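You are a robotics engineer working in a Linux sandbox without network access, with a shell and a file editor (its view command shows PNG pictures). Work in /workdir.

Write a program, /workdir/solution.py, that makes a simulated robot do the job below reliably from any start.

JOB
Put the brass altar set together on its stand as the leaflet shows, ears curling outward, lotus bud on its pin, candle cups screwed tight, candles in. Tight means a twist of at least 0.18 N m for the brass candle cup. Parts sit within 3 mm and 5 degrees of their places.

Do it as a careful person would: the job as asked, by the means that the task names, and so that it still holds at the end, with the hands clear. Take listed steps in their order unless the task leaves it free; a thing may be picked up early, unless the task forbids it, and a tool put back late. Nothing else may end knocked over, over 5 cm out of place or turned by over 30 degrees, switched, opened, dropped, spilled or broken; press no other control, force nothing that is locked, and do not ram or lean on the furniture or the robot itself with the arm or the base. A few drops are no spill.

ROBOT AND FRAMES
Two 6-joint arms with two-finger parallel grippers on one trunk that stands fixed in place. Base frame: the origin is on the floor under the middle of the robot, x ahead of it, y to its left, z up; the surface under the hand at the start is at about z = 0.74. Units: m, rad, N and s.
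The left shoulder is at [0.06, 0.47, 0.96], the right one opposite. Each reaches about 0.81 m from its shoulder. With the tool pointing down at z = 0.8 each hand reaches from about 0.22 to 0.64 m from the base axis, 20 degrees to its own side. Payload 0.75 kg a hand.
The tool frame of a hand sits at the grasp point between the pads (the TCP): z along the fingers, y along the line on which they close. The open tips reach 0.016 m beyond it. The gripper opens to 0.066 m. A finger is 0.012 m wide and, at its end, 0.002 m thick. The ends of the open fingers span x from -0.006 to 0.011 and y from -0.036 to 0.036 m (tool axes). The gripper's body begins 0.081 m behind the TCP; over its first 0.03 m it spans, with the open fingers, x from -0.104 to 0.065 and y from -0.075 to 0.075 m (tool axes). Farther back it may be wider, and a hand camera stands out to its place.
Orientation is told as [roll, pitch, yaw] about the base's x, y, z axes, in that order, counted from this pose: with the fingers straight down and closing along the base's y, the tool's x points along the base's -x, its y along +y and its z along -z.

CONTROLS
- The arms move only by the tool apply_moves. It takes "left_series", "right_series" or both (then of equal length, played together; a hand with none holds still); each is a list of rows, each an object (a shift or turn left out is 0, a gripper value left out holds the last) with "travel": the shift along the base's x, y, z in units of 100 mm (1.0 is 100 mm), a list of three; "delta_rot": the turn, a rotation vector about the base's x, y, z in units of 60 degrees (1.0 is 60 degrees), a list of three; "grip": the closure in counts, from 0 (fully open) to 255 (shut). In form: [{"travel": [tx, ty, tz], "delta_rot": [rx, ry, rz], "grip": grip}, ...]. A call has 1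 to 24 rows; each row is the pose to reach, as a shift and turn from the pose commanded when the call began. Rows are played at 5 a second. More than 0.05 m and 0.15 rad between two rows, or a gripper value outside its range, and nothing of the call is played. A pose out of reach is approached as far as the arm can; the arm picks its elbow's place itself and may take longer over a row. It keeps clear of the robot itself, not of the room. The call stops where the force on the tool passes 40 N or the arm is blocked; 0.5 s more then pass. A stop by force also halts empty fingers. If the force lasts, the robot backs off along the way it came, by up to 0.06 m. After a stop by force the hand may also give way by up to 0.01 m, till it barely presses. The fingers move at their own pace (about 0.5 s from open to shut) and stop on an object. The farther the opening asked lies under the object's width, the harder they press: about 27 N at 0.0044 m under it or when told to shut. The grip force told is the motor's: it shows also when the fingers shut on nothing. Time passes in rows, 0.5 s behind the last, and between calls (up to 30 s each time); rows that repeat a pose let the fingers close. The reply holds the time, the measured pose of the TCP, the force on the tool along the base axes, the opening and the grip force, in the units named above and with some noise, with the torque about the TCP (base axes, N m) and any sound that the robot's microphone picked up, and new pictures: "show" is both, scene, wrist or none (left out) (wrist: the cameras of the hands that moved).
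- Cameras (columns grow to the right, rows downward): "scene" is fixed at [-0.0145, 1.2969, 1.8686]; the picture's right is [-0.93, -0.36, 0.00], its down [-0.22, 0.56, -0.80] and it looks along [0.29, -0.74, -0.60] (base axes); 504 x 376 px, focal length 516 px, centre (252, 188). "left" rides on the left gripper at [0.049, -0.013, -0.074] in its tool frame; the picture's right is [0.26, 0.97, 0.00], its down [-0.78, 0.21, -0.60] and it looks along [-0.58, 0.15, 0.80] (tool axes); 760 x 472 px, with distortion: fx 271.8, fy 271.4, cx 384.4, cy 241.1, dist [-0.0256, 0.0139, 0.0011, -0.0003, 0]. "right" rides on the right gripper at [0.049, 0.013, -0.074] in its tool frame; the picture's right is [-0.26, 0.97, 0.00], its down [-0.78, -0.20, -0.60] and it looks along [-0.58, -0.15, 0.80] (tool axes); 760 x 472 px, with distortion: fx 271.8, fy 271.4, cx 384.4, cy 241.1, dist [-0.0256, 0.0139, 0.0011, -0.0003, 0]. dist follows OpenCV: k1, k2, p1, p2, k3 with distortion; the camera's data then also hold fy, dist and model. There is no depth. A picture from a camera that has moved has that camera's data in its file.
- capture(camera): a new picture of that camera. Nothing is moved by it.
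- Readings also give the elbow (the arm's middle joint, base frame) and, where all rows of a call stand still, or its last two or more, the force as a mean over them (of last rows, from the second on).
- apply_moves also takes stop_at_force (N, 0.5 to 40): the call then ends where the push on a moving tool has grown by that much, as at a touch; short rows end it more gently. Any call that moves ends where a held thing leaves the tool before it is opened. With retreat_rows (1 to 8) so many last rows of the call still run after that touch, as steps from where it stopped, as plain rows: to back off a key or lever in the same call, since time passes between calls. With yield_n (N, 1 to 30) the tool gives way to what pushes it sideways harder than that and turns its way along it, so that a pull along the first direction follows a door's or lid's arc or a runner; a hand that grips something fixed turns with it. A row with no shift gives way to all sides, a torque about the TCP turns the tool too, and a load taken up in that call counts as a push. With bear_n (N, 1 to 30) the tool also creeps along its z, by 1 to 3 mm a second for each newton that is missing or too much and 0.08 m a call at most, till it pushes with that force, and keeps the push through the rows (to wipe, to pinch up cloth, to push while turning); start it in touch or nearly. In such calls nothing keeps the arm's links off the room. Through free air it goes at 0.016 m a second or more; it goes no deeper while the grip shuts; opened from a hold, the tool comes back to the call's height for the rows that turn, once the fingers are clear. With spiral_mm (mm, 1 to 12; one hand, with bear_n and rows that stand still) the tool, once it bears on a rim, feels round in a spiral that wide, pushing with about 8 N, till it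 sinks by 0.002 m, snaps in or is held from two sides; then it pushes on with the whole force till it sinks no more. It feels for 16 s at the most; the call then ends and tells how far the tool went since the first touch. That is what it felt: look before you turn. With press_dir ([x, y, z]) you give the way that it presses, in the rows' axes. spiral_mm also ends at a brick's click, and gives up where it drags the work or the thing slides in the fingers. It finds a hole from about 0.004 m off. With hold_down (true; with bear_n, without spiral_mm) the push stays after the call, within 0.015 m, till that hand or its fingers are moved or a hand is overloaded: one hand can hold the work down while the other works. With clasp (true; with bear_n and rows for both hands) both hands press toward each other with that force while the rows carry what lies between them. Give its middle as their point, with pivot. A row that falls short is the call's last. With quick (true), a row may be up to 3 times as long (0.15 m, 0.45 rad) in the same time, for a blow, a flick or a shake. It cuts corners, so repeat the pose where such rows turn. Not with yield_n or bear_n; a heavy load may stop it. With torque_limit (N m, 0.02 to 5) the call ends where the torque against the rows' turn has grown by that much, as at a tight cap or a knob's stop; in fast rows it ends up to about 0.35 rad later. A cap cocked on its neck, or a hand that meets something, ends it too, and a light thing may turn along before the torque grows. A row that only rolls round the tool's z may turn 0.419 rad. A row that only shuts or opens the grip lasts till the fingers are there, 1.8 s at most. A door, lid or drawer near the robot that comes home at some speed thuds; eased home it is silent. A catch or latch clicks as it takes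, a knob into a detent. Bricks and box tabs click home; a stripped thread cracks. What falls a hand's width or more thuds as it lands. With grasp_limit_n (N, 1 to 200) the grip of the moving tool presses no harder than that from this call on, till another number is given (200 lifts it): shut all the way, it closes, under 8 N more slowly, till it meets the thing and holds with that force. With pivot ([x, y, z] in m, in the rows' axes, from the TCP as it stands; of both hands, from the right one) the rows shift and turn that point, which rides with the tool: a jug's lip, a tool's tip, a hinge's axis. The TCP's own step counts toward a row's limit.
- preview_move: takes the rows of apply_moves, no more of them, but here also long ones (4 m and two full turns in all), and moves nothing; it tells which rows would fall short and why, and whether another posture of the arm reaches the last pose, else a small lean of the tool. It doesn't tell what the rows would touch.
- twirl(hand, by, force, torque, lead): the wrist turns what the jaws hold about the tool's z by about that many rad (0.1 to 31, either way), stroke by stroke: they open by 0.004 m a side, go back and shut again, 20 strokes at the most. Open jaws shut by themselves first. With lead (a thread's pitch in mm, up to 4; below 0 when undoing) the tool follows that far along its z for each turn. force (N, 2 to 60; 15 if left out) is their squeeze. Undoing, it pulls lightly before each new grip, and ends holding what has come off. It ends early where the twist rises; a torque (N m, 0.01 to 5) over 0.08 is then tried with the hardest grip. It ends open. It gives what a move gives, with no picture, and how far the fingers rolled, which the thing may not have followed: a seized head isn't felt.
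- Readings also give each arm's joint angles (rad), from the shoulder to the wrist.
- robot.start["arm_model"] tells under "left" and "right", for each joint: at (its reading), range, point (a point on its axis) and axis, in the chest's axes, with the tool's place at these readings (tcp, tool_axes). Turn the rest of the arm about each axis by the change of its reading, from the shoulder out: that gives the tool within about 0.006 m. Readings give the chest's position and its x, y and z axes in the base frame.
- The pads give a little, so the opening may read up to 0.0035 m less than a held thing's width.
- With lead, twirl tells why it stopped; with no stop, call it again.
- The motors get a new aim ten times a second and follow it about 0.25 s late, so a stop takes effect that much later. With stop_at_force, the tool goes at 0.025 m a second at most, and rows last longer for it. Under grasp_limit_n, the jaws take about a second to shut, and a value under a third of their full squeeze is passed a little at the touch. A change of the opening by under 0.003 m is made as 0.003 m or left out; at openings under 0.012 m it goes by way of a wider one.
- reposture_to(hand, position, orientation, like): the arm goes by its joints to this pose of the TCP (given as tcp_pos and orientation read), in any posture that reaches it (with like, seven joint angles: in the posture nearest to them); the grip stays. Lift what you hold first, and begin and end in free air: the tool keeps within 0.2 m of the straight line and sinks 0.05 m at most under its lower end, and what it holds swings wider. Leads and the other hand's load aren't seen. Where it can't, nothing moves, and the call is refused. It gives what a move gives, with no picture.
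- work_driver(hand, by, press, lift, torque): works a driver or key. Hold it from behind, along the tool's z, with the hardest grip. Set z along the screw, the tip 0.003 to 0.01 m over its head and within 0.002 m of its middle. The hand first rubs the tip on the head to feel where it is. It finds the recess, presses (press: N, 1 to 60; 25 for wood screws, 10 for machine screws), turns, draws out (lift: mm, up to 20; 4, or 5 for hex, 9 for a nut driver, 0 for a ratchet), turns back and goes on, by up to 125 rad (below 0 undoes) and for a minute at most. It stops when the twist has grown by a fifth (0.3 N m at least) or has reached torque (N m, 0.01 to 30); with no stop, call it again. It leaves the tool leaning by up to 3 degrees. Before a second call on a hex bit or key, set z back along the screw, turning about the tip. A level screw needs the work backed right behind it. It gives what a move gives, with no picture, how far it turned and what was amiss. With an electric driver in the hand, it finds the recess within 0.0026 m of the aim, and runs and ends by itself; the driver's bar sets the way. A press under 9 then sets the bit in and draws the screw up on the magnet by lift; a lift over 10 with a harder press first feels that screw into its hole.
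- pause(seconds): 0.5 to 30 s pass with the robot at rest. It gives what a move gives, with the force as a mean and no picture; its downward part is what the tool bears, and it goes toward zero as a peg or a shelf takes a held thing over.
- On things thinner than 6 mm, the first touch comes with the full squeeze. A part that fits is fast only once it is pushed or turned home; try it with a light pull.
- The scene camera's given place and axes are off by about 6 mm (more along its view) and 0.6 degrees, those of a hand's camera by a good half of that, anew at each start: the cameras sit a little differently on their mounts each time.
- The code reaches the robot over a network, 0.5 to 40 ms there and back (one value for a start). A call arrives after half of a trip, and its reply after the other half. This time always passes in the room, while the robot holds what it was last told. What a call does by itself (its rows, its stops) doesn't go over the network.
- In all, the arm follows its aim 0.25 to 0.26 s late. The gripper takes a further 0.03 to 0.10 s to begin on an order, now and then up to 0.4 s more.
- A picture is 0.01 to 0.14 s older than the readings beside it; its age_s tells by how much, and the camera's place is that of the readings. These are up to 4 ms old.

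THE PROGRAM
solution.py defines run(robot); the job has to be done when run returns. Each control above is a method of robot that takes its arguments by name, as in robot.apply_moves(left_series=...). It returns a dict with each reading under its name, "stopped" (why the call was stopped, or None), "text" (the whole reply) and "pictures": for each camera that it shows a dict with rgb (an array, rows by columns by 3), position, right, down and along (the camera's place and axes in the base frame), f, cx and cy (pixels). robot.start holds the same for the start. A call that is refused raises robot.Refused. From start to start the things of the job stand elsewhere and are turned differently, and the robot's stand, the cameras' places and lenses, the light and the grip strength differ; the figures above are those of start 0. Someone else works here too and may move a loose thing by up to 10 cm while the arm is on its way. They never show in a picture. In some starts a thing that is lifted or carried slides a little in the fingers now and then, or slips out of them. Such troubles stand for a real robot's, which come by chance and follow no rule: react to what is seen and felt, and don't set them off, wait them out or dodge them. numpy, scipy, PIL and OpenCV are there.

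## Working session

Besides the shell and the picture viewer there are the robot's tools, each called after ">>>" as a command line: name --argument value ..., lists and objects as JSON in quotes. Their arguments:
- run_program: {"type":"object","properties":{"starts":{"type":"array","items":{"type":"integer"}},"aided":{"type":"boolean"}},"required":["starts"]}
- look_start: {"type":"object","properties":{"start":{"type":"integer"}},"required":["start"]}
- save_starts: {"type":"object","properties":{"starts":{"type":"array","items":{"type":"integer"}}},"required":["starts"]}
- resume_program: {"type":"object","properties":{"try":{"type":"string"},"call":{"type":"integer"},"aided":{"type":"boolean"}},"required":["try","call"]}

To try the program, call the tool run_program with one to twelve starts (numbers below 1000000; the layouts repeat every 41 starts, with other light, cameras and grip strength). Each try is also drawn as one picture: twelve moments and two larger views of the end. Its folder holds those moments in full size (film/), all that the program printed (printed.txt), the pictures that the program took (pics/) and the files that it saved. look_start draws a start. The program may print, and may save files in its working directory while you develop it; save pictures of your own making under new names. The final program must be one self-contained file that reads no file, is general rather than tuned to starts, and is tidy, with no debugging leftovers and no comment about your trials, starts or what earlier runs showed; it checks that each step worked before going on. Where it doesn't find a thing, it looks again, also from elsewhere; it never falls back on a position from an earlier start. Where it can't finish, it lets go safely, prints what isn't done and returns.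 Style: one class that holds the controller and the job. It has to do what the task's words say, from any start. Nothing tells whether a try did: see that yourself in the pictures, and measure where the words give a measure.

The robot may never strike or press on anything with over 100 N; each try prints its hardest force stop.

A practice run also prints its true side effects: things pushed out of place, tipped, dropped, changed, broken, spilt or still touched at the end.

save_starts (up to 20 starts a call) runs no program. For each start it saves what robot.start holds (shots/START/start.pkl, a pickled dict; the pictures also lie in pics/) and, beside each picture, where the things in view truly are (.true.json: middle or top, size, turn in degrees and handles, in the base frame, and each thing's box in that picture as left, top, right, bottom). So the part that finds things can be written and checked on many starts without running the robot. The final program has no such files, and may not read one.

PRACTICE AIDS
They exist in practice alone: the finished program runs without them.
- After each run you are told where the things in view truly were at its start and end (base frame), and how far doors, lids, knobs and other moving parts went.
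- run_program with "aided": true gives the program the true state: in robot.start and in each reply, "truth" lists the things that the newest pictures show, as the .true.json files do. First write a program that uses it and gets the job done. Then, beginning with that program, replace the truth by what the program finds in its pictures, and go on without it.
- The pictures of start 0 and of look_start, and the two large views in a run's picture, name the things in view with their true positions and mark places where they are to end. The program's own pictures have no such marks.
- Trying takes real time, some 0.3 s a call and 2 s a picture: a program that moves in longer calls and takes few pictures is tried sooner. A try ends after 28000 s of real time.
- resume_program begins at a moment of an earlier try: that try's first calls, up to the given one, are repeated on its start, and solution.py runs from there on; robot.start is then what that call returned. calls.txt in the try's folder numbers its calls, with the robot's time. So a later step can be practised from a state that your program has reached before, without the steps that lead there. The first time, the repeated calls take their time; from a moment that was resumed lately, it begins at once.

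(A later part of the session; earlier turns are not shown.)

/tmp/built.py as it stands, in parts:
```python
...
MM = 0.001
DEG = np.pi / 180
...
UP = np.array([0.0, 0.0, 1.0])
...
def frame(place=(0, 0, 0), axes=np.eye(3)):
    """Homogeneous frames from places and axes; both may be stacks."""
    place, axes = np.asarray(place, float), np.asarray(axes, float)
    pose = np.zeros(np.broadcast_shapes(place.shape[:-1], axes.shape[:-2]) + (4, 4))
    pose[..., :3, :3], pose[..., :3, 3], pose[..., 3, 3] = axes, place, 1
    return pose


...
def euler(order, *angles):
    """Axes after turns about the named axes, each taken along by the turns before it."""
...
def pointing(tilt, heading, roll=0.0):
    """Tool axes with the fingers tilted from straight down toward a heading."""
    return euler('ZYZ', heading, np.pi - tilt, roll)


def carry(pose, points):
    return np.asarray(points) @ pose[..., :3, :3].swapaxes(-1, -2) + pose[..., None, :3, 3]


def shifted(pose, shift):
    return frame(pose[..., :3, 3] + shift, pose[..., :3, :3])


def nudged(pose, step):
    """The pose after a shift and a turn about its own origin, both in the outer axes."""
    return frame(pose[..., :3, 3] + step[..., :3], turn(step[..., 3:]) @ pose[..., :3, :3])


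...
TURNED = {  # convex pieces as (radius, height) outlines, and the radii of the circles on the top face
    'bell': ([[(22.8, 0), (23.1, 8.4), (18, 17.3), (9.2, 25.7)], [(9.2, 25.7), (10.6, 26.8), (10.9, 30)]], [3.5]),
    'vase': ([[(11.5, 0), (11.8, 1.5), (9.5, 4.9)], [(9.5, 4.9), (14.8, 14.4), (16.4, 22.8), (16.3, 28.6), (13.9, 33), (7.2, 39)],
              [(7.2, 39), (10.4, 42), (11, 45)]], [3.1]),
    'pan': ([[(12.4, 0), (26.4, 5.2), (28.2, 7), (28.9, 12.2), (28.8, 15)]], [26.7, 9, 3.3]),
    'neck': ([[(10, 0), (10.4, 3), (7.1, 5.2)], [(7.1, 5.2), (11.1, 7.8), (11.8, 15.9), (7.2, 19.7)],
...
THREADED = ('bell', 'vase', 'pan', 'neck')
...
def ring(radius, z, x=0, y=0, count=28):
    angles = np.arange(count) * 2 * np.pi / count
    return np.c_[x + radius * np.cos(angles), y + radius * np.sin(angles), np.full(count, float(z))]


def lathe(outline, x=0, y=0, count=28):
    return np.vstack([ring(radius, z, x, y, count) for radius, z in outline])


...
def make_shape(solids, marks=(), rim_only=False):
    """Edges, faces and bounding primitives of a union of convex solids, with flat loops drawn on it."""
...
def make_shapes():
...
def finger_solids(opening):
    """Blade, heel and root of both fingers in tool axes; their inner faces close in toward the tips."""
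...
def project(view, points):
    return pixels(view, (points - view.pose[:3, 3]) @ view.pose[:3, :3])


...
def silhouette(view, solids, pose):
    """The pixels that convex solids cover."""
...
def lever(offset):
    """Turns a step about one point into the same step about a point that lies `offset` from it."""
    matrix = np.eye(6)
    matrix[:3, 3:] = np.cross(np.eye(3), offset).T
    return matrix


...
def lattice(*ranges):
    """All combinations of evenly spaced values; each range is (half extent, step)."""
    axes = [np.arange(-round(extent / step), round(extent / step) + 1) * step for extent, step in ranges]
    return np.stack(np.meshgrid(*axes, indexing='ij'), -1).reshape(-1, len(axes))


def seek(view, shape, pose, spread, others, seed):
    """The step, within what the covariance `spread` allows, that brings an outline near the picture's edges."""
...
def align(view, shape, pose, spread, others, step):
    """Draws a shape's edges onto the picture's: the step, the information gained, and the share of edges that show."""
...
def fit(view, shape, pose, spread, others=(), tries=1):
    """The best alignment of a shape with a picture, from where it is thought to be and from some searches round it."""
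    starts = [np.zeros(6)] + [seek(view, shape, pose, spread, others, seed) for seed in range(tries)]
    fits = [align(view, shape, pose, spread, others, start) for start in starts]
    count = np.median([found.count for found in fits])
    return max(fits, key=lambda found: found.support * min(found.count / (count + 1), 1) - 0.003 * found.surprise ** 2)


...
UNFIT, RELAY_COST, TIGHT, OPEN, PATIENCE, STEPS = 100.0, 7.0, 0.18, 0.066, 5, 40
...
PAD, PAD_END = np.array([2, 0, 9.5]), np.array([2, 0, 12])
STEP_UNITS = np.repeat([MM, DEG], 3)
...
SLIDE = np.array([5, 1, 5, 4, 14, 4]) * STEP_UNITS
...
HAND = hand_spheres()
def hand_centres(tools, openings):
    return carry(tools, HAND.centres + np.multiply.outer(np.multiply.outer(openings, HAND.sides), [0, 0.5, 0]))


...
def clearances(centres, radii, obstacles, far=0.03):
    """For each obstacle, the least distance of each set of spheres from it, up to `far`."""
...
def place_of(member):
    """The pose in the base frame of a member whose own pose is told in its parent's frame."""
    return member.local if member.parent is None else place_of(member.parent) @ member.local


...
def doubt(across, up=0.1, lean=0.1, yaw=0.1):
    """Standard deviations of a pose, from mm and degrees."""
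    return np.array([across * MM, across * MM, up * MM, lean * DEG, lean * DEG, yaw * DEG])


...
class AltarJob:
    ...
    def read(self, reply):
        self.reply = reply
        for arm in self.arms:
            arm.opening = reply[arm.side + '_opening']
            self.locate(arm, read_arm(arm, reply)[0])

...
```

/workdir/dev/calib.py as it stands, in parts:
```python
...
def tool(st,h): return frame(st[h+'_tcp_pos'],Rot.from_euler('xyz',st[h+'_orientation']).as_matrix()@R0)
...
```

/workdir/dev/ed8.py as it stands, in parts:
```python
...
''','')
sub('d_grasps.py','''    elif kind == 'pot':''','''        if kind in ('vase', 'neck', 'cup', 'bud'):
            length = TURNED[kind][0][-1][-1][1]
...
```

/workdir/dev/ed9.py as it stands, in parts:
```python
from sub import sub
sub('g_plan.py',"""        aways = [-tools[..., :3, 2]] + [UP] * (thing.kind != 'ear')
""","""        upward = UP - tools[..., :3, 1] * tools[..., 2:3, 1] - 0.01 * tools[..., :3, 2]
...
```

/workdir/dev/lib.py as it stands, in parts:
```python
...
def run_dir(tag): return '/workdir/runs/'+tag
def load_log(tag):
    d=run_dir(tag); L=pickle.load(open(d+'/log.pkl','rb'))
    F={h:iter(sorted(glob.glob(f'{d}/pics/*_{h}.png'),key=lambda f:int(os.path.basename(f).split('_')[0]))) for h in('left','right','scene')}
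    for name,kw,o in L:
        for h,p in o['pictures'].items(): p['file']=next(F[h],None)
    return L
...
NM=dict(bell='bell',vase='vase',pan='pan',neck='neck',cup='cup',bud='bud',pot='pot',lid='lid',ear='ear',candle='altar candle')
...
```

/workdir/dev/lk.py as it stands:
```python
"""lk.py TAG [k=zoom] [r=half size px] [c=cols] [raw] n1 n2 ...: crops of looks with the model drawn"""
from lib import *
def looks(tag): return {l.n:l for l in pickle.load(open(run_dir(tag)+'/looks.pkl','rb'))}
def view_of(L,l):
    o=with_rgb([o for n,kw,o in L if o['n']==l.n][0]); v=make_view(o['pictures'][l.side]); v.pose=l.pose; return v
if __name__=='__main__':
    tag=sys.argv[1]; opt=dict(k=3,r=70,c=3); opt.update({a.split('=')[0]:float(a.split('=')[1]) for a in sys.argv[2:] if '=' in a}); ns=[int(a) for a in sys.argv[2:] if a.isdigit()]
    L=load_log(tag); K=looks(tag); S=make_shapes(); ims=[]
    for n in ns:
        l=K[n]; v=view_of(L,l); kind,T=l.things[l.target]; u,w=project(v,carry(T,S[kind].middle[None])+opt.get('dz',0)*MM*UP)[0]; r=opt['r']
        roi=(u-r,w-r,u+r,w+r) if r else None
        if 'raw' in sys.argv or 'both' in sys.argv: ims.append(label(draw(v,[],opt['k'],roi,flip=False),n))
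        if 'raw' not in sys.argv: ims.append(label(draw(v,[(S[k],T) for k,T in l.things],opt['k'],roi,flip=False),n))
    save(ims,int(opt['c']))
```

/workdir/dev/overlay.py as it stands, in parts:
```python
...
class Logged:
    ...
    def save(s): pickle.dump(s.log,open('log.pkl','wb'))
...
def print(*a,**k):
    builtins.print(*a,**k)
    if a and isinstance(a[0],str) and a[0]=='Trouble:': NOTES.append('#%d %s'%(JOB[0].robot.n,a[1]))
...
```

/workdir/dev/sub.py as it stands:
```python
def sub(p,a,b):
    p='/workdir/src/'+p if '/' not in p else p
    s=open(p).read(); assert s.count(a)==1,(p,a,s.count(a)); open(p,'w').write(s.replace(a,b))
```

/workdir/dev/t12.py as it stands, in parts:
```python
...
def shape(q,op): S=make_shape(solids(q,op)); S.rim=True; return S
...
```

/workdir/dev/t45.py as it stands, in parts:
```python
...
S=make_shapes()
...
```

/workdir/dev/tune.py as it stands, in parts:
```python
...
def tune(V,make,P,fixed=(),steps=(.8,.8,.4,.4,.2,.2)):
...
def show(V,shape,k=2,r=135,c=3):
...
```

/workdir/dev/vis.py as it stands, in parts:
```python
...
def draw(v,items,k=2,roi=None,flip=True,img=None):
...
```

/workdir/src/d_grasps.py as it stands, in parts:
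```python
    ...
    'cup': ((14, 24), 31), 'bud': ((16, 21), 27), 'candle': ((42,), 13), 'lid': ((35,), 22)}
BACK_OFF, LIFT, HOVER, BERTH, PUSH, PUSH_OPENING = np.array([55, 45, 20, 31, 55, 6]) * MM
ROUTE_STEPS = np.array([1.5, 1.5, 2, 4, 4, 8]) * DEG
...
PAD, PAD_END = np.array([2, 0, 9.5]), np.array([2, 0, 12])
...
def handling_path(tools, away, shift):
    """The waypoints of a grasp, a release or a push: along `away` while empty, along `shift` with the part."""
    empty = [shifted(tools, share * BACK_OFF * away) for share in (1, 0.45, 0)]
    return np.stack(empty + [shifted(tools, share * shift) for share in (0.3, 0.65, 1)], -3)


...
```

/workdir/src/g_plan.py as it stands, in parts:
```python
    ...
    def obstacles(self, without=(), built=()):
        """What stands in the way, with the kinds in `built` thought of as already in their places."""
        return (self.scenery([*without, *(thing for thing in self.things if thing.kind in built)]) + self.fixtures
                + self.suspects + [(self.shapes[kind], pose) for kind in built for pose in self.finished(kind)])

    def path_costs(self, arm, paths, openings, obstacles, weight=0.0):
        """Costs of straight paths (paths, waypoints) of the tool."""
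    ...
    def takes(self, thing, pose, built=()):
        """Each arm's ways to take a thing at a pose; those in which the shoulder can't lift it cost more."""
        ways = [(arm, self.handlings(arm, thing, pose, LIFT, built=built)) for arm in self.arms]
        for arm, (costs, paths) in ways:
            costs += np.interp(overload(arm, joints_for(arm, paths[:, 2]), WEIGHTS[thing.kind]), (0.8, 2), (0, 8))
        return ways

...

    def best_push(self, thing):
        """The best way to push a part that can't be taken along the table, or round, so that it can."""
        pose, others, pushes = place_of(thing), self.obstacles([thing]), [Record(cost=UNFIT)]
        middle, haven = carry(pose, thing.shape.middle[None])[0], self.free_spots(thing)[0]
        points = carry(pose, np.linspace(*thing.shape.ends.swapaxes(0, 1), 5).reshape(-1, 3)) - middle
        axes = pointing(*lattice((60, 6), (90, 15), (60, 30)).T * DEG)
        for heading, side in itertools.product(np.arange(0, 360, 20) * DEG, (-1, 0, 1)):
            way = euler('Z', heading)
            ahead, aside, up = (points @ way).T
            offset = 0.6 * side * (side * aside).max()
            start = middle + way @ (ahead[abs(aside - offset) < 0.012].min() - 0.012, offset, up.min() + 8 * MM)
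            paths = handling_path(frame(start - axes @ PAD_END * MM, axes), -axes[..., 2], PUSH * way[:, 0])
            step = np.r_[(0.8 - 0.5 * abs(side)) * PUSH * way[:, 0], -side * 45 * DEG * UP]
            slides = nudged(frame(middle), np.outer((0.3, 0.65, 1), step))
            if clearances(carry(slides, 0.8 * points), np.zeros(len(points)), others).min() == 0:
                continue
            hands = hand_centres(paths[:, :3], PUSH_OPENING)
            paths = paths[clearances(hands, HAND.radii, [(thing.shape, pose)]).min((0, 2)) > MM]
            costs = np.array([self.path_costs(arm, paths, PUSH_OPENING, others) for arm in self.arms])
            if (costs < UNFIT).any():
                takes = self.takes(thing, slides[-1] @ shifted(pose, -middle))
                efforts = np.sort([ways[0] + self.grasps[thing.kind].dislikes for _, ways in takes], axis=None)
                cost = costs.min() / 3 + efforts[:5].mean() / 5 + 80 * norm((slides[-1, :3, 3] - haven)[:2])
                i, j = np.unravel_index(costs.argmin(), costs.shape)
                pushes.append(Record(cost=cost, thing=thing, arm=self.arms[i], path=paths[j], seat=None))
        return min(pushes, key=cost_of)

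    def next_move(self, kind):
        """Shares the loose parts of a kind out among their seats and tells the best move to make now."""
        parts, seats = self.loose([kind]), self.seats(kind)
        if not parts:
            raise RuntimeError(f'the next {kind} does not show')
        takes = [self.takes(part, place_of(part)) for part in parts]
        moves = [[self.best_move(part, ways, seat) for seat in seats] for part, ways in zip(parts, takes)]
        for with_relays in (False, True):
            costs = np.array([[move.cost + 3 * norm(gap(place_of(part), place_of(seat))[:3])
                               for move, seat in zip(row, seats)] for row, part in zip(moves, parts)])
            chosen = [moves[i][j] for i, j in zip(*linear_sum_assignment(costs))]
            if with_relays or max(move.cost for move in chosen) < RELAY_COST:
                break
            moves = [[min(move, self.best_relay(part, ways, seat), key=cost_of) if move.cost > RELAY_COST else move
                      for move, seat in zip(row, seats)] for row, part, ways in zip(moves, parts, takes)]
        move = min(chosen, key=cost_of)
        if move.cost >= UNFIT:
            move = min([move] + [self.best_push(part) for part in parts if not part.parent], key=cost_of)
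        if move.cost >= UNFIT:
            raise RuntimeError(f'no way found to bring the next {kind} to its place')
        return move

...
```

```bash
cd /workdir/dev && python3 - <<'E'
from sub import sub
sub('g_plan.py','for heading, side in itertools.product(np.arange(0, 360, 20) * DEG, (-1, 0, 1)):','for heading, side, length in itertools.product(np.arange(0, 360, 20) * DEG, (-1, 0, 1), (0.045, 0.02)):')
sub('g_plan.py','''offset, up.min() + 8 * MM)
            paths = handling_path(frame(start - axes @ PAD_END * MM, axes), -axes[..., 2], PUSH * way[:, 0])
            step = np.r_[(0.8 - 0.5 * abs(side)) * PUSH * way[:, 0], -side * 45 * DEG * UP]
''','''offset, min(up.min() + 0.013, 0))
            paths = handling_path(frame(start - axes @ PAD_END * MM, axes), aways, (length + 0.01) * way[:, 0])
            step = length * np.r_[(1 - 0.6 * abs(side)) * way[:, 0], -side * DEG / MM * UP]
''')
sub('g_plan.py','''(60, 30)).T * DEG)
''','''(60, 30)).T * DEG)
        aways = (UP - axes[..., 2]) / 2
''')
sub('d_grasps.py','BERTH, PUSH, PUSH_OPENING = np.array([55, 45, 20, 31, 55, 6])','BERTH, PUSH_OPENING = np.array([55, 45, 20, 31, 6])')
E
export OMP_NUM_THREADS=1; time timeout 560 python3 f2.py neck 0 60 hard
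```

```text
6 neck (0.57 0.02|0.09 0.01) 136s: push -120/1 | push -120/1 | push -120/1 | FAIL
16 neck (0.74 -0.08|0.16 -0.03) 29s: FAIL
17 neck (0.69 -0.04|0.11 -0.10) 31s: FAIL
26 neck (0.60 -0.15|0.01 -0.21) 39s: push -160/0 | necR 6.9
35 neck (0.60 0.27|0.02 0.21) 102s: push -160/1 | FAIL
37 neck (0.62 0.02|0.15 0.06) 28s: FAIL
39 neck (0.61 0.04|0.13 -0.01) 62s: push -140/1 | necL> 14.1 t90 | necL 1.8
40 neck (0.63 0.19|0.04 0.08) 57s: push -40/-1 | necL 3.0
48 neck (0.59 -0.01|0.11 -0.11) 228s: push -120/0 | push 140/0 | push -100/1 | push 80/-1 | push 80/-1 | push -120/1 | FAIL
52 neck (0.68 -0.13|0.10 -0.08) 36s: FAIL
real	7m40.360s
user	11m53.462s
sys	0m22.258s
```

```bash
cd /workdir/dev; export OMP_NUM_THREADS=1; time timeout 560 python3 f2.py pan 0 8
```

```text
0 pan (0.57 -0.45|0.04 -0.41) 98s: panR> 10.0 t78 | panR 0.8
1 pan (0.40 -0.38|-0.07 -0.34) 113s: panR> 10.1 t78 | panR 0.5
2 pan (0.26 -0.13|-0.17 -0.13) 100s: panR> 9.9 t78 | panR 0.3
3 pan (0.52 0.50|0.04 0.45) 101s: panL> 10.0 t78 | panL 0.2
4 pan (0.60 0.44|0.02 0.34) 88s: panL> 10.7 t78 | panL 0.4
5 pan (0.58 0.19|0.10 0.33) 70s: panL> 10.0 t78 | panL 0.3
6 pan (0.57 -0.27|0.09 -0.27) 94s: panR> 9.9 t78 | panR 0.2
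7 pan (0.44 -0.26|-0.04 -0.21) 100s: panR> 10.6 t78 | panR 0.2
real	6m29.191s
user	11m35.070s
sys	0m23.008s
```

```bash
cd /workdir/dev && python3 - <<'E'
import re
p='/workdir/src/g_plan.py'; s=open(p).read()
a=s.index('    def best_push'); b=s.index('    def next_move')
s=s[:a]+'''    def awkwardness(self, thing, pose):
        """How hard a thing would be to take at a pose, by the grasps that are left, the reach, and the room round it."""
        efforts = np.sort([costs + self.grasps[thing.kind].dislikes for _, (costs, _) in self.takes(thing, pose)], None)
        middle = carry(pose, thing.shape.middle[None])
        reach = min(norm((middle - arm.shoulder)[0, :2]) for arm in self.arms)
        room = clearances(middle, np.zeros(1), self.obstacles([thing]), 0.08).min()
        return efforts[:5].mean() / 5 + 60 * abs(reach - 0.52) + 200 * (0.08 - room)

    def best_push(self, thing):
        """The best way to push a part that can't be taken along the table, or round, so that it can."""
        pose, others, pushes = place_of(thing), self.obstacles([thing]), [Record(cost=UNFIT)]
        middle = carry(pose, thing.shape.middle[None])[0]
        points = carry(pose, np.linspace(*thing.shape.ends.swapaxes(0, 1), 5).reshape(-1, 3)) - middle
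        axes = pointing(*lattice((60, 6), (90, 15), (60, 30)).T * DEG)
        for heading, side, length in itertools.product(np.arange(0, 360, 20) * DEG, (-1, 0, 1), (0.045, 0.02)):
            way = euler('Z', heading)
            step = length * np.r_[(1 - 0.6 * abs(side)) * way[:, 0], -side * DEG / MM * UP]
            slides = nudged(frame(middle), np.outer((0.3, 0.65, 1), step))
            if clearances(carry(slides, 0.8 * points), np.zeros(len(points)), others).min() == 0:
                continue
            ahead, aside, up = (points @ way).T
            offset = 0.6 * side * (side * aside).max()
            start = middle + way @ (ahead[abs(aside - offset) < 0.012].min() - 0.012, offset, min(up.min() + 0.013, 0))
            paths = handling_path(frame(start - axes @ PAD_END * MM, axes), (UP - axes[..., 2]) / 2, (length + 0.01) * way[:, 0])
            paths = paths[clearances(hand_centres(paths[:, :3], PUSH_OPENING), HAND.radii, [(thing.shape, pose)]).min((0, 2)) > MM]
            costs = np.array([self.path_costs(arm, paths, PUSH_OPENING, others) for arm in self.arms])
            if (costs < UNFIT).any():
                i, j = np.unravel_index(costs.argmin(), costs.shape)
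                cost = costs.min() / 3 + self.awkwardness(thing, slides[-1] @ shifted(pose, -middle))
                pushes.append(Record(cost=cost, thing=thing, arm=self.arms[i], path=paths[j], seat=None))
        return min(pushes, key=cost_of)

'''+s[b:]
open(p,'w').write(s)
E
export OMP_NUM_THREADS=1; time timeout 570 python3 f2.py pot 0 24 hard
```

```text
1 pot (0.30 0.16|-0.17 0.20) 47s: push 20/-1 | potL 5.8
2 pot (0.32 0.18|-0.10 0.18) 38s: push 60/-1 | potL 5.0
13 pot (0.29 0.00|-0.19 0.04) 199s: push 100/0 | push -120/0 | push -120/-1 | push 80/-1 | potR 6.9
14 pot (0.29 -0.11|-0.24 -0.07) 79s: push -140/-1 | push -140/-1 | potR 8.7
15 pot (0.34 0.06|-0.14 0.00) 182s: push 0/-1 | push 80/1 | push -100/-1 | push -60/1 | potL 7.0
18 pot (0.30 0.02|-0.23 0.05) 93s: push 40/1 | push 160/1 | potL 6.6
20 pot (0.25 0.10|-0.18 0.09) 41s: push 80/1 | potL 6.6
21 pot (0.27 0.24|-0.21 0.18) 45s: push 20/-1 | potL 3.5
23 pot (0.32 0.03|-0.16 0.17) 48s: push 60/0 | potR 4.6
real	6m41.710s
user	11m5.691s
sys	0m59.063s
```

```bash
cd /workdir/dev; export OMP_NUM_THREADS=1; time timeout 570 python3 f2.py lid 0 17 hard
```

```text
2 lid (0.29 -0.13|-0.13 -0.13) 110s: push 160/-1 | lidR> 10.0 t40 | lidR 0.3
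6 lid (0.39 0.01|-0.09 0.00) 203s: push 100/0 | push -140/-1 | push 180/-1 | lidL 4.4
8 lid (0.50 0.04|-0.09 -0.02) 166s: push 100/0 | push 100/0 | push -160/-1 | lidL 5.8
9 lid (0.23 -0.01|-0.25 -0.01) 229s: push 20/-1 | push 60/0 | push 20/0 | lidR 4.5
11 lid (0.28 -0.02|-0.19 0.07) 78s: push 80/-1 | lidR 4.0
14 lid (0.28 -0.24|-0.25 -0.20) 126s: push 80/0 | push 80/-1 | lidR 5.9
16 lid (0.53 -0.13|-0.05 -0.08) 81s: push 120/1 | lidR 10.5
real	8m36.808s
user	15m8.777s
sys	0m14.869s
```

```bash
cd /workdir/dev; cat e17.py e12.py e13.py; cat ../build.sh; grep CK ../runs/038_start83/printed.txt | tail -7;  grep CK ../runs/038_start118/printed.txt | tail -8
```

```text
def all_truth(job):
    T={}
    for cam in('scene',):
        for t in job.robot.capture(camera=cam).get('truth',[]): T[tuple(t['centre'])]=t
    return T
def run(robot):
    import gzip
    job=begin(robot); job.verbose=False; rng=np.random.default_rng(int(abs(robot.start['left_tcp_pos'][0])*1e5)); out=[]
    job.survey(); T0=all_truth(job); first=[t['centre'] for _,_,o in job.robot.log for t in o.get('truth',[])]
    for kind in rng.permutation(['neck','vase','pan','neck','cup','bud','ear',rng.choice(['lid','bell','pot'])]):
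        c=[t for t in job.things if t.kind==kind and not hasattr(t,'used')]; t=c[rng.integers(len(c))]; t.used=1
        seat=Record(parent=None,local=min(job.finished(kind),key=lambda p:norm(gap(p,place_of(t))[:3])),depth=MOUNTS[kind][3]*MM,final=True)
        m=job.best_move(t,job.takes(t,place_of(t)),seat)
        if m.cost>20: continue
        arm=m.arm; was=place_of(t)
        try:
            job.pick(m)
            c,p=job.release_path(arm,seat); way=job.route(arm,joints_for(arm,p[5],joints_for(arm,p[2])))
            u=rng.uniform(0,len(way))
            for q in way[:int(u)]: job.swing(arm,q)
            d=way[int(u)]-arm.q; job.swing(arm,arm.q+d*(u%1)*.8); at=place_of(t)[:3,3]
            job.load(arm,None); job.play(arm,np.linspace(arm.aim,arm.aim+.2*d,5)[1:],grip=0); job.robot.pause(seconds=4)
            T=all_truth(job); new=[v for k,v in T.items() if kind in v['name'] and all(norm(np.subtract(k,j))>.002 for j in T0)]; T0=T
            out.append('%s h%.0f:'%(kind,(at[2]-TABLE)*1e3)+','.join('d%.0f z%.0f t%d'%(norm(v['centre'][:2]-at[:2])*1e3,v['centre'][2]*1e3-740,v['tilt']) for v in new))
        except RuntimeError as e: out.append(str(e)); job.load(arm,None); job.grip(arm,OPEN)
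        job.restate(t,was,doubt(3))
    views=[]; take=job.take_view
    def keep(arm):
        views.append(dict(picture=job.reply['pictures'][arm.side],side=arm.side,q=arm.q,opening=arm.opening,truth=job.reply.get('truth',[]))); return take(arm)
    job.take_view=keep
    [job.snap(arm) for arm in job.arms]; [job.tour(arm) for arm in job.arms]
    import copy; st=copy.deepcopy(state_of(job)); del st['take_view']; T={tuple(t['centre']):t for v in views for t in v['truth']}; seen=[]
    for c,t in T.items():
        if 'brass' in t['name'] and c[2]>.7 and min(norm(np.subtract(c,f)) for f in first+seen)>.004:
            n=len(views); seen.append(c)
            try: job.inspect(np.array(c))
            except RuntimeError as e: out.append(str(e))
            for v in views[n:]: v['of']=t
    del job.take_view
    os.makedirs('/workdir/dev/drop2',exist_ok=True)
    pickle.dump((st,views),gzip.open('/workdir/dev/drop2/%d.pkl'%(time.time()%1e5),'wb',1))
    print('\n'*2400+' | '.join(out))
_run=run
def run(robot):
    try: _run(robot)
    except Exception: print('\n'*2400+traceback.format_exc()[-400:])
def run(robot):
    job=begin(robot,('025_start1',929))
    try:
        while job.step(): pass
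        job.park(job.arms)
    except Exception: traceback.print_exc(file=__import__('sys').stdout)
    finish(job)
def run(robot):
    job=begin(robot); play_out(job,job.assemble)
#!/bin/bash
cd /workdir
if [ -z "$1" ]; then cat src/[a-z]_*.py > solution.py; else cat src/[a-z]_*.py dev/overlay.py dev/$1.py > solution.py; fi
python3 -m pyflakes solution.py 2>/dev/null | head; python3 -c "import ast;ast.parse(open('/workdir/solution.py').read())"; wc -l solution.py
CK #731 t=953 
PICK pot left at [293.9 252.9] cost 6.1 tilt 40 head -167 -> seat [474.6 -45.9]
CK #812 t=1075 
CK #851 t=1145 
CK #889 t=1205 
CK #928 t=1264 
CK #988 t=1378 
PICK pan left at [692.  236.8] cost 3.5 tilt 30 head -15 -> seat [580.7 192.3]
CK #655 t=837 
CK #693 t=907 
CK #732 t=977 
CK #771 t=1047 
CK #809 t=1117 
CK #847 t=1186 
PICK pan right at [ 752.7 -394. ] cost 1.4 tilt 58 head -15 -> seat [580.6 -77.8]
```

```bash
cd /workdir/dev; cat > pv.py <<'E'
from lk import *
tag='038_start118'; L=load_log(tag); K=looks(tag); S=make_shapes()
a=K[350]; hold=inv(a.tool)@a.things[a.target][1]
for n in (375,377,382):
    l=K[n]; v=view_of(L,l); v.free=cv2.erode(1-silhouette(v,[s*MM for s in finger_solids(l.opening)],l.tool),np.ones((7,7)),borderValue=0).astype(np.float32)
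    T=l.tool@hold; O=[(S[k],P) for i,(k,P) in enumerate(l.things) if i!=l.target]
    for name,sl in (('slide',SLIDE),('pivot',np.array([1,.5,1,1,14,1])*STEP_UNITS)):
        root=np.kron(np.eye(2),l.tool[:3,:3])@(lever(hold[:3,3]-PAD*MM)*sl)
        sp=root@root.T
        for seed in range(4):
            f=align(v,S['pan'],T,sp,O,seek(v,S['pan'],T,sp,O,seed)); P=nudged(T,f.step); print(n,name,'%.2f %d %.1f'%(f.support,f.count,f.surprise),carry(P,[[0,0,.0075]])[0]*1e3,np.degrees(np.arccos(P[2,2])).round(1))
E
timeout 300 python3 pv.py
```

```text
375 slide 0.65 324 1.6 [576.63 -79.07 899.87] 12.2
375 slide 0.65 324 1.6 [576.51 -79.22 899.95] 12.2
375 slide 0.65 323 1.6 [576.68 -78.97 899.82] 12.2
375 slide 0.64 325 1.6 [576.58 -79.14 899.9 ] 12.2
375 pivot 0.65 320 2.1 [579.36 -77.67 898.66] 11.7
375 pivot 0.66 319 2.0 [579.42 -77.63 898.63] 11.7
375 pivot 0.66 319 2.0 [579.42 -77.63 898.63] 11.7
375 pivot 0.66 319 2.0 [579.42 -77.63 898.63] 11.7
377 slide 0.67 324 1.2 [577.6  -78.69 929.74] 12.3
377 slide 0.68 324 1.3 [577.39 -78.75 929.83] 12.3
377 slide 0.67 322 1.3 [577.42 -78.73 929.81] 12.3
377 slide 0.67 322 1.3 [577.51 -78.64 929.76] 12.3
377 pivot 0.66 323 2.1 [578.61 -78.23 929.27] 12.1
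377 pivot 0.66 321 2.2 [578.57 -78.22 929.27] 12.1
377 pivot 0.66 321 2.1 [578.6  -78.24 929.27] 12.1
377 pivot 0.66 322 2.2 [578.58 -78.23 929.27] 12.1
382 slide 0.55 321 1.3 [580.54 -74.94 918.22] 0.6
382 slide 0.55 323 1.4 [580.42 -75.12 918.27] 0.8
382 slide 0.55 324 1.4 [580.39 -75.32 918.3 ] 0.8
382 slide 0.55 324 1.4 [580.35 -75.35 918.3 ] 0.9
382 pivot 0.59 321 1.5 [582.11 -71.87 917.62] 1.0
382 pivot 0.58 322 1.4 [582.13 -71.86 917.62] 1.0
382 pivot 0.58 321 1.4 [582.12 -71.87 917.62] 1.0
382 pivot 0.58 321 1.5 [582.12 -71.87 917.62] 1.0
```

```bash
cd /workdir/dev; cat tune.py; cat > pv2.py <<'E'
from lk import *
tag='038_start118'; L=load_log(tag); K=looks(tag); S=make_shapes(); ims=[]
for n,p in ((375,(580.2,-76.9,898.2)),(382,(583.2,-70.9,917.2))):
    l=K[n]; v=view_of(L,l); T=l.things[l.target][1]; T=shifted(T,np.array(p)*MM-carry(T,[[0,0,.0075]])[0]); u,w=project(v,carry(T,S['pan'].middle[None]))[0]
    sp=np.diag(doubt(.1,.5,.5,.5)**2); T=nudged(T,align(v,S['pan'],T,sp,[],np.zeros(6)).step)
    print(carry(inv(T),v.pose[None,:3,3])*1e3)
    roi=(u-95,w-55,u+95,w+55); ims+=[draw(v,[],5,roi,flip=False),draw(v,[(S['pan'],T)],5,roi,flip=False)]
save(ims,2)
E
timeout 300 python3 pv2.py
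```

```text
from lk import *
def gather(kind,tags):
    V=[]
    for tag,ns in tags:
        L=load_log(tag); K=looks(tag); S=make_shapes()
        for n,l in K.items():
            if l.things[l.target][0]==kind and (ns is None or n in ns):
                v=view_of(L,l); cov=silhouette(v,[s*MM for s in finger_solids(l.opening)],l.tool); v.free=cv2.erode(1-cov,np.ones((7,7)),borderValue=0).astype(np.float32)
                v.T=v.T0=l.things[l.target][1]; v.n=n; v.others=[(S[k],T) for i,(k,T) in enumerate(l.things) if i!=l.target and norm(T[:3,3]-v.T[:3,3])<.2]; V.append(v)
    return V
def score(V,shape,w):
    tot=cnt=0
    for v in V:
        line=outline(v,shape,v.T,v.others,2.5)
        if len(line.points)<8: continue
        off,st=edges_near(v,line,3); e=(st*np.exp(-.5*(off/w)**2)).max(1); tot+=e.sum(); cnt+=len(e)
    return (tot-.25*cnt)/1000
def refit(V,shape,sd=doubt(.8,.8,.4,.4)):
    out=[]
    for v in V:
        f=fit(v,shape,v.T0,np.diag(sd**2),v.others); v.T=nudged(v.T0,f.step); out.append(f.support)
    return np.array(out)
def tune(V,make,P,fixed=(),steps=(.8,.8,.4,.4,.2,.2)):
    P=dict(P); print(refit(V,make(Record(**P))))
    for st in steps:
        w=max(.8,st*2); best=score(V,make(Record(**P)),w)
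        for k in P:
            if k in fixed: continue
            for d in (st,-st):
                moved=False
                for _ in range(4):
                    Q=dict(P,**{k:P[k]+d})
                    try: s=score(V,make(Record(**Q)),w)
                    except Exception: break
                    if s>best+2e-4: best,P,moved=s,Q,True
                    else: break
                if moved: break
        print(st,round(best,3),refit(V,make(Record(**P))),flush=True)
    print({k:round(float(x),1) for k,x in P.items()}); return P
def show(V,shape,k=2,r=135,c=3):
    ims=[]
    for v in V:
        u,w=project(v,carry(v.T,shape.middle[None]))[0]
        im=cv2.resize(v.rgb[:,:,::-1].copy(),None,fx=k,fy=k,interpolation=cv2.INTER_CUBIC)
        for a,b in (outline(v,shape,v.T,v.others,spacing=2.5).spots+.5)*k-.5: cv2.circle(im,(int(round(a)),int(round(b))),1,(255,0,255),-1)
        im=cv2.copyMakeBorder(im,*[2000]*4,cv2.BORDER_CONSTANT); x,y=int((u-r)*k)+2000,int((w-r)*k)+2000
        ims.append(label(im[y:y+int(2*r*k),x:x+int(2*r*k)].copy(),v.n))
    save(ims,c)
[[-37.13 -96.    32.66]]
[[-39.83 -95.65  34.64]]
```

View /workdir/dev/v/a.png

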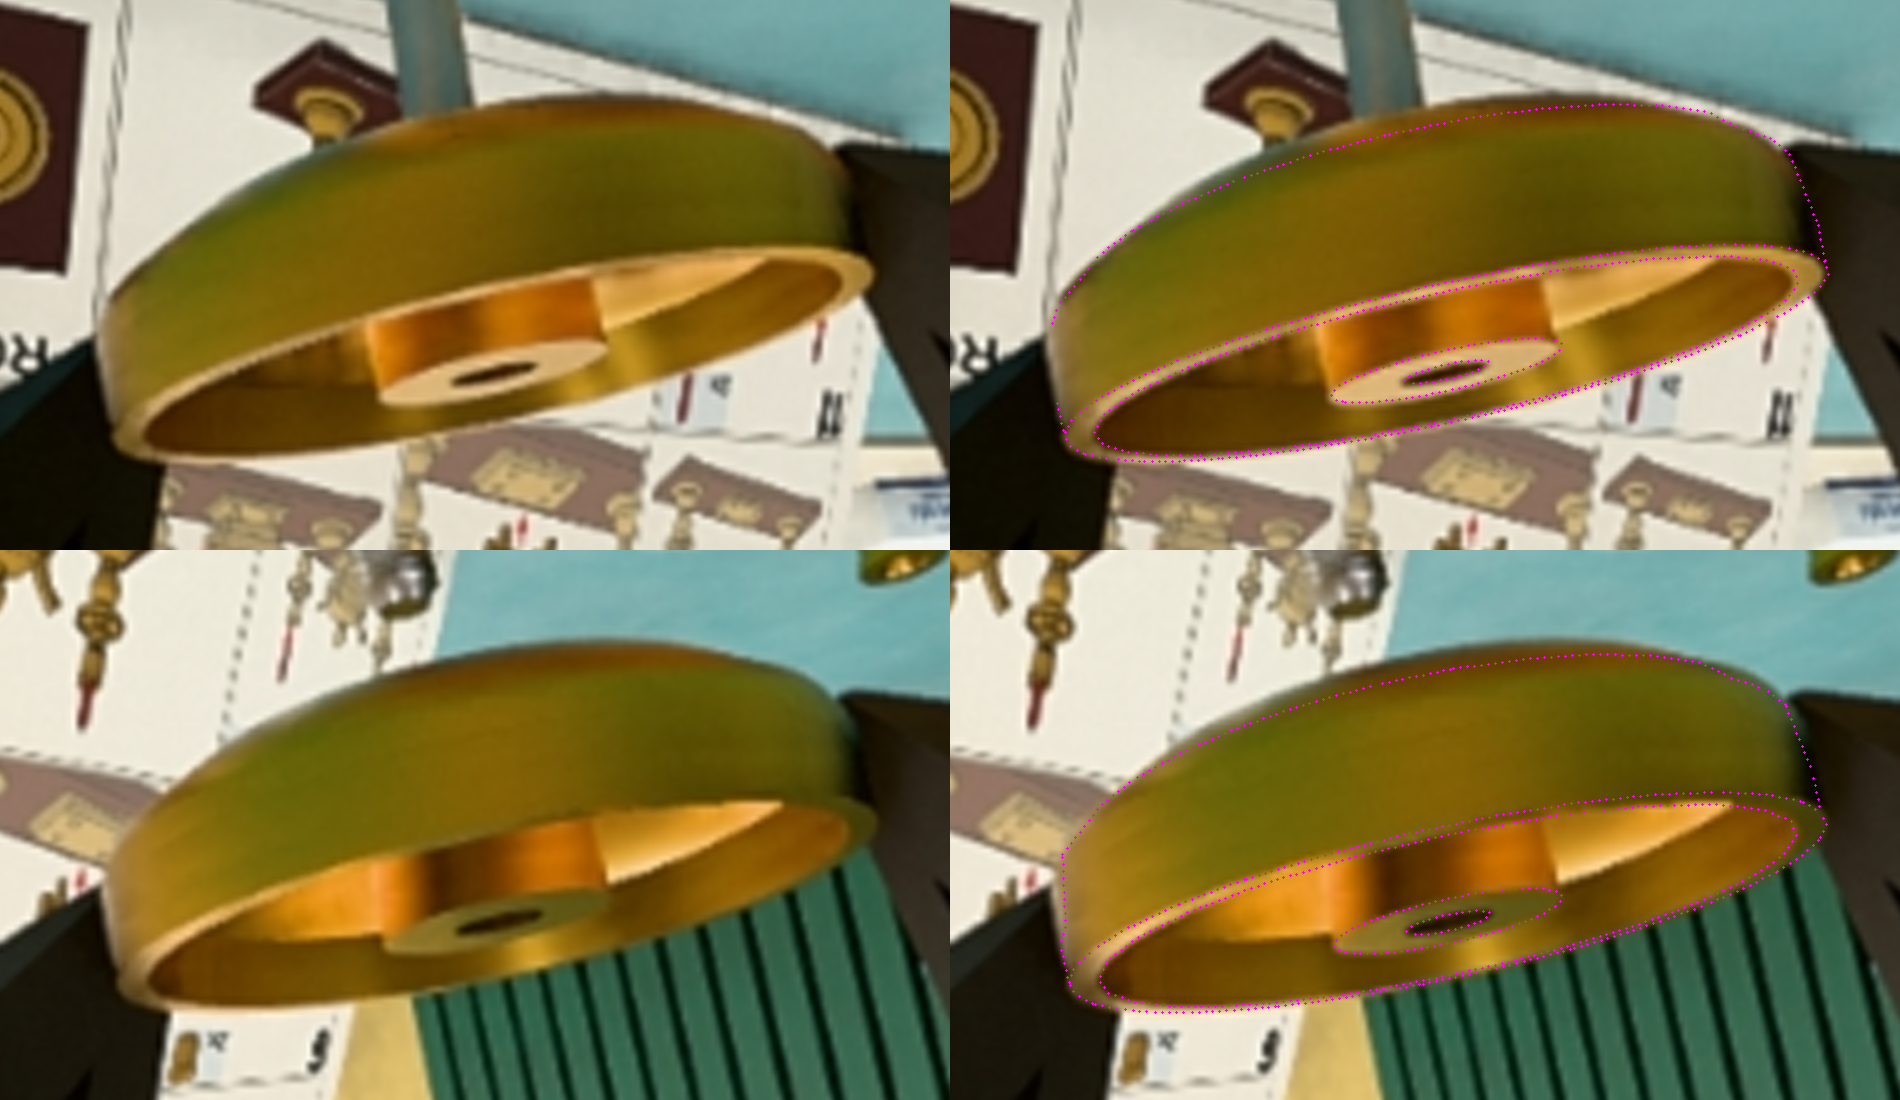

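```bash
cd /workdir/dev; cat > bias.py <<'E'
from lk import *
S=make_shapes()
def samples(tags):
    for tag in tags:
        try: L=load_log(tag); K=looks(tag)
        except Exception: continue
        O={o['n']:o for n,kw,o in L}
        for n,l in K.items():
            kind,T=l.things[l.target]; tr=O[n].get('truth',[])
            if l.target<0 or kind not in TURNED and kind not in('lid','pot'): continue
            st=[P for k,P in l.things if k=='stand'][0]; c=carry(T,S[kind].middle[None])[0]
            B=[np.array(t['centre']) for m in range(n-3,n+25) if m in O for t in O[m].get('truth',[]) if any(k in t['name'] for k in THREADED) and t['centre'][2]<.88 and t['centre'][2]>.785]
            rods=carry(st,[[.135,0,0],[-.135,0,0]]); rods=rods if kind in('lid','pot','bud') else rods[[norm((rods-c)[:,:2],axis=1).argmin()]]
            offs=[np.mean([r-b for b in B if norm((r-b)[:2])<.012],0) for r in rods if any(norm((r-b)[:2])<.012 for b in B)]
            t=[t for t in tr if NM[kind] in t['name'] and norm(t['centre']-c)<.02]
            if len(offs)<len(rods) or not t or norm((rods.mean(0)-c)[:2])>.012: continue
            held=norm(c-l.tool[:3,3])<.035 and O[n][l.side+'_finger_force']>5 and T[2,3]>{'pot':.778,'lid':.843,'bud':.886,'candle':.923}.get(kind,.9)
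            if held: yield Record(tag=tag,n=n,kind=kind,l=l,T=T,true=np.array(t[0]['centre'])+np.mean(offs,0)*(1,1,0),c=c,tilt=t[0]['tilt'],L=L)
ALL=[os.path.basename(d) for d in sorted(glob.glob('/workdir/runs/03[378]_*')+glob.glob('/workdir/runs/0[4-9]*'))]
if __name__=='__main__':
    R={}
    for s in samples([t for t in ALL if not sys.argv[1:] or t[:3] in sys.argv]):
        d=(s.c-s.l.pose[:3,3]); el=np.degrees(np.arcsin(-d[2]/norm(d))); d=d*(1,1,0); d/=norm(d); e=(s.c-s.true)*1e3
        R.setdefault(s.kind,[]).append((el,e@d,np.cross(d,e)[2],e[2]))
    for k,r in R.items():
        r=np.array(r); print(k,len(r),'mean',r.mean(0),'sd',r.std(0),' by elev:',' '.join('%d:%.1f(%d)'%(a,r[m,1].mean(),m.sum()) for a in range(-10,70,10) for m in [(r[:,0]>=a)&(r[:,0]<a+10)] if m.any()))
E
timeout 400 python3 bias.py
```

```text
bell 77 mean [16.89  0.81  0.02  0.29] sd [11.21  0.52  0.4   0.74]  by elev: 0:0.5(28) 10:1.5(6) 20:0.9(39) 30:0.8(4)
vase 70 mean [37.34 -0.53  0.04  0.67] sd [12.7   0.54  0.52  0.58]  by elev: 0:-0.9(3) 10:-0.7(6) 20:-0.3(9) 30:-0.4(15) 40:-0.5(27) 50:-0.7(10)
pan 103 mean [29.6  -1.69 -0.12  0.56] sd [15.78  2.39  0.52  0.53]  by elev: 0:-4.2(11) 10:-4.1(24) 20:-1.1(14) 30:-0.5(16) 40:-0.3(26) 50:-0.1(8) 60:0.8(4)
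neck 54 mean [34.24 -0.29 -0.04  0.16] sd [15.99  0.73  0.5   0.65]  by elev: 0:1.0(6) 10:0.1(2) 20:-0.1(12) 30:-0.2(16) 40:-0.8(10) 50:-1.0(4) 60:-1.1(4)
cup 35 mean [30.74  2.43  0.04 -1.12] sd [15.88  0.61  0.41  0.72]  by elev: 0:2.0(4) 10:2.5(7) 20:3.0(4) 30:2.6(14) 40:2.1(2) 50:1.5(2) 60:1.9(2)
pot 10 mean [50.85  0.16  0.34 -0.08] sd [6.   0.34 0.27 0.3 ]  by elev: 40:0.2(4) 50:0.2(6)
lid 21 mean [39.62  0.1   0.11  0.62] sd [6.58 0.45 0.31 0.32]  by elev: 20:0.3(2) 30:0.3(8) 40:-0.1(11)
bud 27 mean [25.35 -3.58  0.11  1.75] sd [7.23 0.66 0.39 0.62]  by elev: 0:-3.7(2) 10:-4.3(1) 20:-3.6(17) 30:-3.4(7)
candle 24 mean [28.71  0.72 -0.04 -0.03] sd [19.    0.67  0.38  0.33]  by elev: -10:1.7(2) 10:0.7(11) 20:0.8(1) 30:0.0(2) 50:0.7(8)
```

```bash
cd /workdir/dev; cat > tune2.py <<'E'
from bias import *
import tune as TU
kind=sys.argv[1]; rng=np.random.default_rng(0)
A=[s for s in samples(ALL) if s.kind==kind and s.tilt<4]
for s in A: d=s.c-s.l.pose[:3,3]; s.ray=d/norm(d)
by={}
for s in A: by.setdefault((s.tag,s.l.side,round(s.ray[2],1)),[]).append(s)
A=[v[min(1,len(v)-1)] for v in by.values()]; A.sort(key=lambda s:-s.ray[2]); A=[A[i] for i in np.unique(np.linspace(0,len(A)-1,18).astype(int))]
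V=[]
for s in A:
    l=s.l; v=view_of(s.L,l); cov=silhouette(v,[x*MM for x in finger_solids(l.opening)],l.tool); v.free=cv2.erode(1-cov,np.ones((7,7)),borderValue=0).astype(np.float32)
    v.T=v.T0=shifted(s.T,s.ray*((s.true-s.c)@s.ray)); v.n=s.n; v.others=[]; v.ray=s.ray; v.true=s.true; V.append(v)
def spread(v,depth):
    C=np.diag(doubt(1,1,1,.5)**2); C[:3,:3]+=np.outer(v.ray,v.ray)*((depth*MM)**2-MM**2); J=lever(-v.T0[:3,:3]@S[kind].middle); return J@C@J.T
def refit(V,shape,depth=.05):
    out=[]
    for v in V:
        f=fit(v,shape,v.T0,spread(v,depth),v.others); v.T=nudged(v.T0,f.step); out.append(f.support)
    return np.mean(out)
TU.refit=refit
pieces,circles=TURNED[kind]
if kind=='pan': pieces=[[(12.4,0),(22.5,2.5),(26.6,5),(28.2,7.2),(28.9,12.2),(28.8,15)]]
pts=list(dict.fromkeys(p for x in pieces for p in x)); P={}
for i,(r,z) in enumerate(pts): P['r%d'%i]=r; P['z%d'%i]=z
for i,r in enumerate(circles): P['c%d'%i]=r
def outl(p): p=vars(p); return [[(round(float(p['r%d'%pts.index(q)]),1),round(float(p['z%d'%pts.index(q)]),1)) for q in x] for x in pieces],[round(float(p['c%d'%i]),1) for i in range(len(circles))]
def make(p):
    o,c=outl(p); z=[vars(p)['z%d'%i] for i in range(len(pts))]; assert (np.diff(z)>.3).all()
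    return make_shape([lathe(x,count=36) for x in o],[ring(r,o[-1][-1][1]) for r in c])
def report(shape):
    s=refit(V,shape,4); print('support %.2f'%s,'depth',np.array([(carry(v.T,shape.middle[None])[0]-v.true)@v.ray*1e3 for v in V]).round(1))
print(kind,np.degrees(np.arcsin([-v.ray[2] for v in V])).round()); report(S[kind])
if 'show' not in sys.argv: P=TU.tune(V,make,P,fixed=('z0','z%d'%(len(pts)-1)),steps=(.6,.4,.3,.2,.2,.1,.1)); print(outl(Record(**P))); report(make(Record(**P)))
refit(V,make(Record(**P))); TU.save=lambda ims,c:save(ims,c,kind); TU.show(V[::2][:8],make(Record(**P)),k=3,r=75 if kind!='pan' else 90,c=4)
E
export OMP_NUM_THREADS=1; (timeout 550 python3 tune2.py cup > /tmp/cup.txt 2>&1 & timeout 550 python3 tune2.py bud > /tmp/bud.txt 2>&1; wait); grep -v "^0\.\|^{" /tmp/cup.txt /tmp/bud.txt -h
```

```text
[ WARN:0@4.289] global loadsave.cpp:275 findDecoder imread_(''): can't open/read file: check file path/integrity
Traceback (most recent call last):
  File "/workdir/dev/tune2.py", line 11, in <module>
    l=s.l; v=view_of(s.L,l); cov=silhouette(v,[x*MM for x in finger_solids(l.opening)],l.tool); v.free=cv2.erode(1-cov,np.ones((7,7)),borderValue=0).astype(np.float32)
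             ~~~~~~~^^^^^^^
  File "/workdir/dev/lk.py", line 5, in view_of
    o=with_rgb([o for n,kw,o in L if o['n']==l.n][0]); v=make_view(o['pictures'][l.side]); v.pose=l.pose; return v
  File "/workdir/dev/lib.py", line 17, in with_rgb
    if 'rgb' not in p: p['rgb']=cv2.imread(p['file'])[:,:,::-1].copy()
                                ~~~~~~~~~~~~~~~~~~~~~^^^^^^^^^^
TypeError: 'NoneType' object is not subscriptable
[ WARN:0@4.654] global loadsave.cpp:275 findDecoder imread_(''): can't open/read file: check file path/integrity
Traceback (most recent call last):
  File "/workdir/dev/tune2.py", line 11, in <module>
    l=s.l; v=view_of(s.L,l); cov=silhouette(v,[x*MM for x in finger_solids(l.opening)],l.tool); v.free=cv2.erode(1-cov,np.ones((7,7)),borderValue=0).astype(np.float32)
             ~~~~~~~^^^^^^^
  File "/workdir/dev/lk.py", line 5, in view_of
    o=with_rgb([o for n,kw,o in L if o['n']==l.n][0]); v=make_view(o['pictures'][l.side]); v.pose=l.pose; return v
  File "/workdir/dev/lib.py", line 17, in with_rgb
    if 'rgb' not in p: p['rgb']=cv2.imread(p['file'])[:,:,::-1].copy()
                                ~~~~~~~~~~~~~~~~~~~~~^^^^^^^^^^
TypeError: 'NoneType' object is not subscriptable
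```

```bash
cd /workdir/dev; df -h /workdir | tail -1; du -sh /workdir/runs; python3 - <<'E'
from bias import *
for t in ALL:
    try: L=load_log(t)
    except Exception: continue
    print(t,sum(len(o['pictures']) for _,_,o in L),len(glob.glob(run_dir(t)+'/pics/*.png')),end='; ')
E
ls ../runs/038_start131/pics | sort -n | awk 'NR<8||NR%60==0' | tr '\n' ' '
```

```text
/dev/vda        252G  4.3G   77G   6% /
2.2G	/workdir/runs
033_start10 212 0; 033_start12 169 0; 033_start13 201 0; 033_start15 124 0; 033_start2 336 0; 033_start22 90 0; 033_start3 107 0; 033_start8 143 0; 037_start84 297 297; 037_start88 190 190; 037_start90 268 268; 037_start95 173 173; 038_start104 176 176; 038_start118 242 242; 038_start131 249 249; 038_start83 220 220; 038_start86 186 186; 038_start91 175 175; 038_start92 217 217; 000_left.json 000_left.png 000_right.json 000_right.png 000_scene.json 000_scene.png 001_left.json 126_left.png 363_right.png 557_left.png 781_left.png 885_right.png 1161_left.png 1278_right.png 1431_left.png 
```

```bash
cd /workdir/dev; sed -i "s#runs/03\[378\]_\*#runs/03[789]_*#" bias.py; export OMP_NUM_THREADS=1; (timeout 550 python3 tune2.py cup > /tmp/cup.txt 2>&1 & timeout 550 python3 tune2.py bud > /tmp/bud.txt 2>&1; wait); grep -v "^0\.\|^{" /tmp/cup.txt /tmp/bud.txt -h
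```

```text
cup [ 2. 14. 14. 16. 28. 28. 32. 36. 37. 38. 38. 39. 41. 41. 61.]
support 0.61 depth [1.4 2.3 1.5 2.9 3.5 2.7 2.9 2.7 2.4 3.7 3.4 3.  3.3 2.5 2.4]
([[(10.5, 0.0), (11.2, 1.3), (13.2, 27.4)], [(13.2, 27.4), (15.4, 33.6), (15.5, 34.0)]], [8.3])
support 0.67 depth [ 0.3  0.  -0.8  0.6  0.4 -0.1  0.3 -0.2 -0.4  0.5  0.4  0.3  0.5 -0.2 -0.4]
bud [ 3. 20. 21. 22. 24. 26. 31. 33. 33.]
support 0.57 depth [-3.5 -4.1 -4.1 -4.6 -2.7 -4.2 -4.3 -3.6 -4.8]
([[(10.1, 0.0), (11.0, 1.3), (7.7, 3.4)], [(7.7, 3.4), (11.4, 8.2), (11.9, 15.7), (13.5, 23.4), (6.8, 32.1), (1.9, 37.0)]], [])
support 0.59 depth [ 1.6 -0.6  0.4 -0.1  0.8  0.1  0.2  0.2 -1.3]
```

```bash
cd /workdir/dev; export OMP_NUM_THREADS=1; (timeout 550 python3 tune2.py pan > /tmp/pan.txt 2>&1 & timeout 550 python3 tune2.py bell > /tmp/bell.txt 2>&1; wait); grep -v "^0\.\|^{" /tmp/pan.txt /tmp/bell.txt -h
```

```text
pan [ 4. 14. 15. 15. 22. 25. 26. 27. 32. 33. 35. 41. 41. 42. 44. 49. 51. 64.]
support 0.62 depth [-7.9 -5.6 -1.1 -1.6  0.3 -1.  -0.9 -1.6 -0.6 -1.2 -0.8 -0.6 -0.7  0.2 -0.3 -0.6 -0.5  0.3]
([[(15.4, 0.0), (22.4, 2.5), (26.2, 5.0), (28.2, 6.6), (28.9, 14.7), (28.8, 15.0)]], [26.8, 9.0, 3.4])
support 0.65 depth [-3.  -1.4 -0.1 -0.8  0.6 -0.5 -0.2 -1.1  0.2 -0.3 -0.  -0.1 -0.1  0.8  0.1 -0.2 -0.2  0.3]
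bell [ 1.  1.  1.  2.  8.  9. 17. 22. 23. 24. 28. 28. 28. 29. 29. 29. 30. 32.]
support 0.64 depth [0.7 0.4 0.7 0.2 0.9 1.  2.  0.9 1.  0.3 1.3 1.1 1.4 1.1 0.9 0.9 1.  0.5]
([[(22.2, 0.0), (23.1, 8.8), (18.0, 17.4), (9.5, 24.9)], [(9.5, 24.9), (10.6, 26.3), (11.0, 30.0)]], [3.4])
support 0.66 depth [ 0.3 -0.1  0.  -0.3 -0.   0.1  0.9 -0.1  0.2 -0.8  0.3  0.1  0.3  0.2 -0.2 -0.1 -0.3 -0.5]
```

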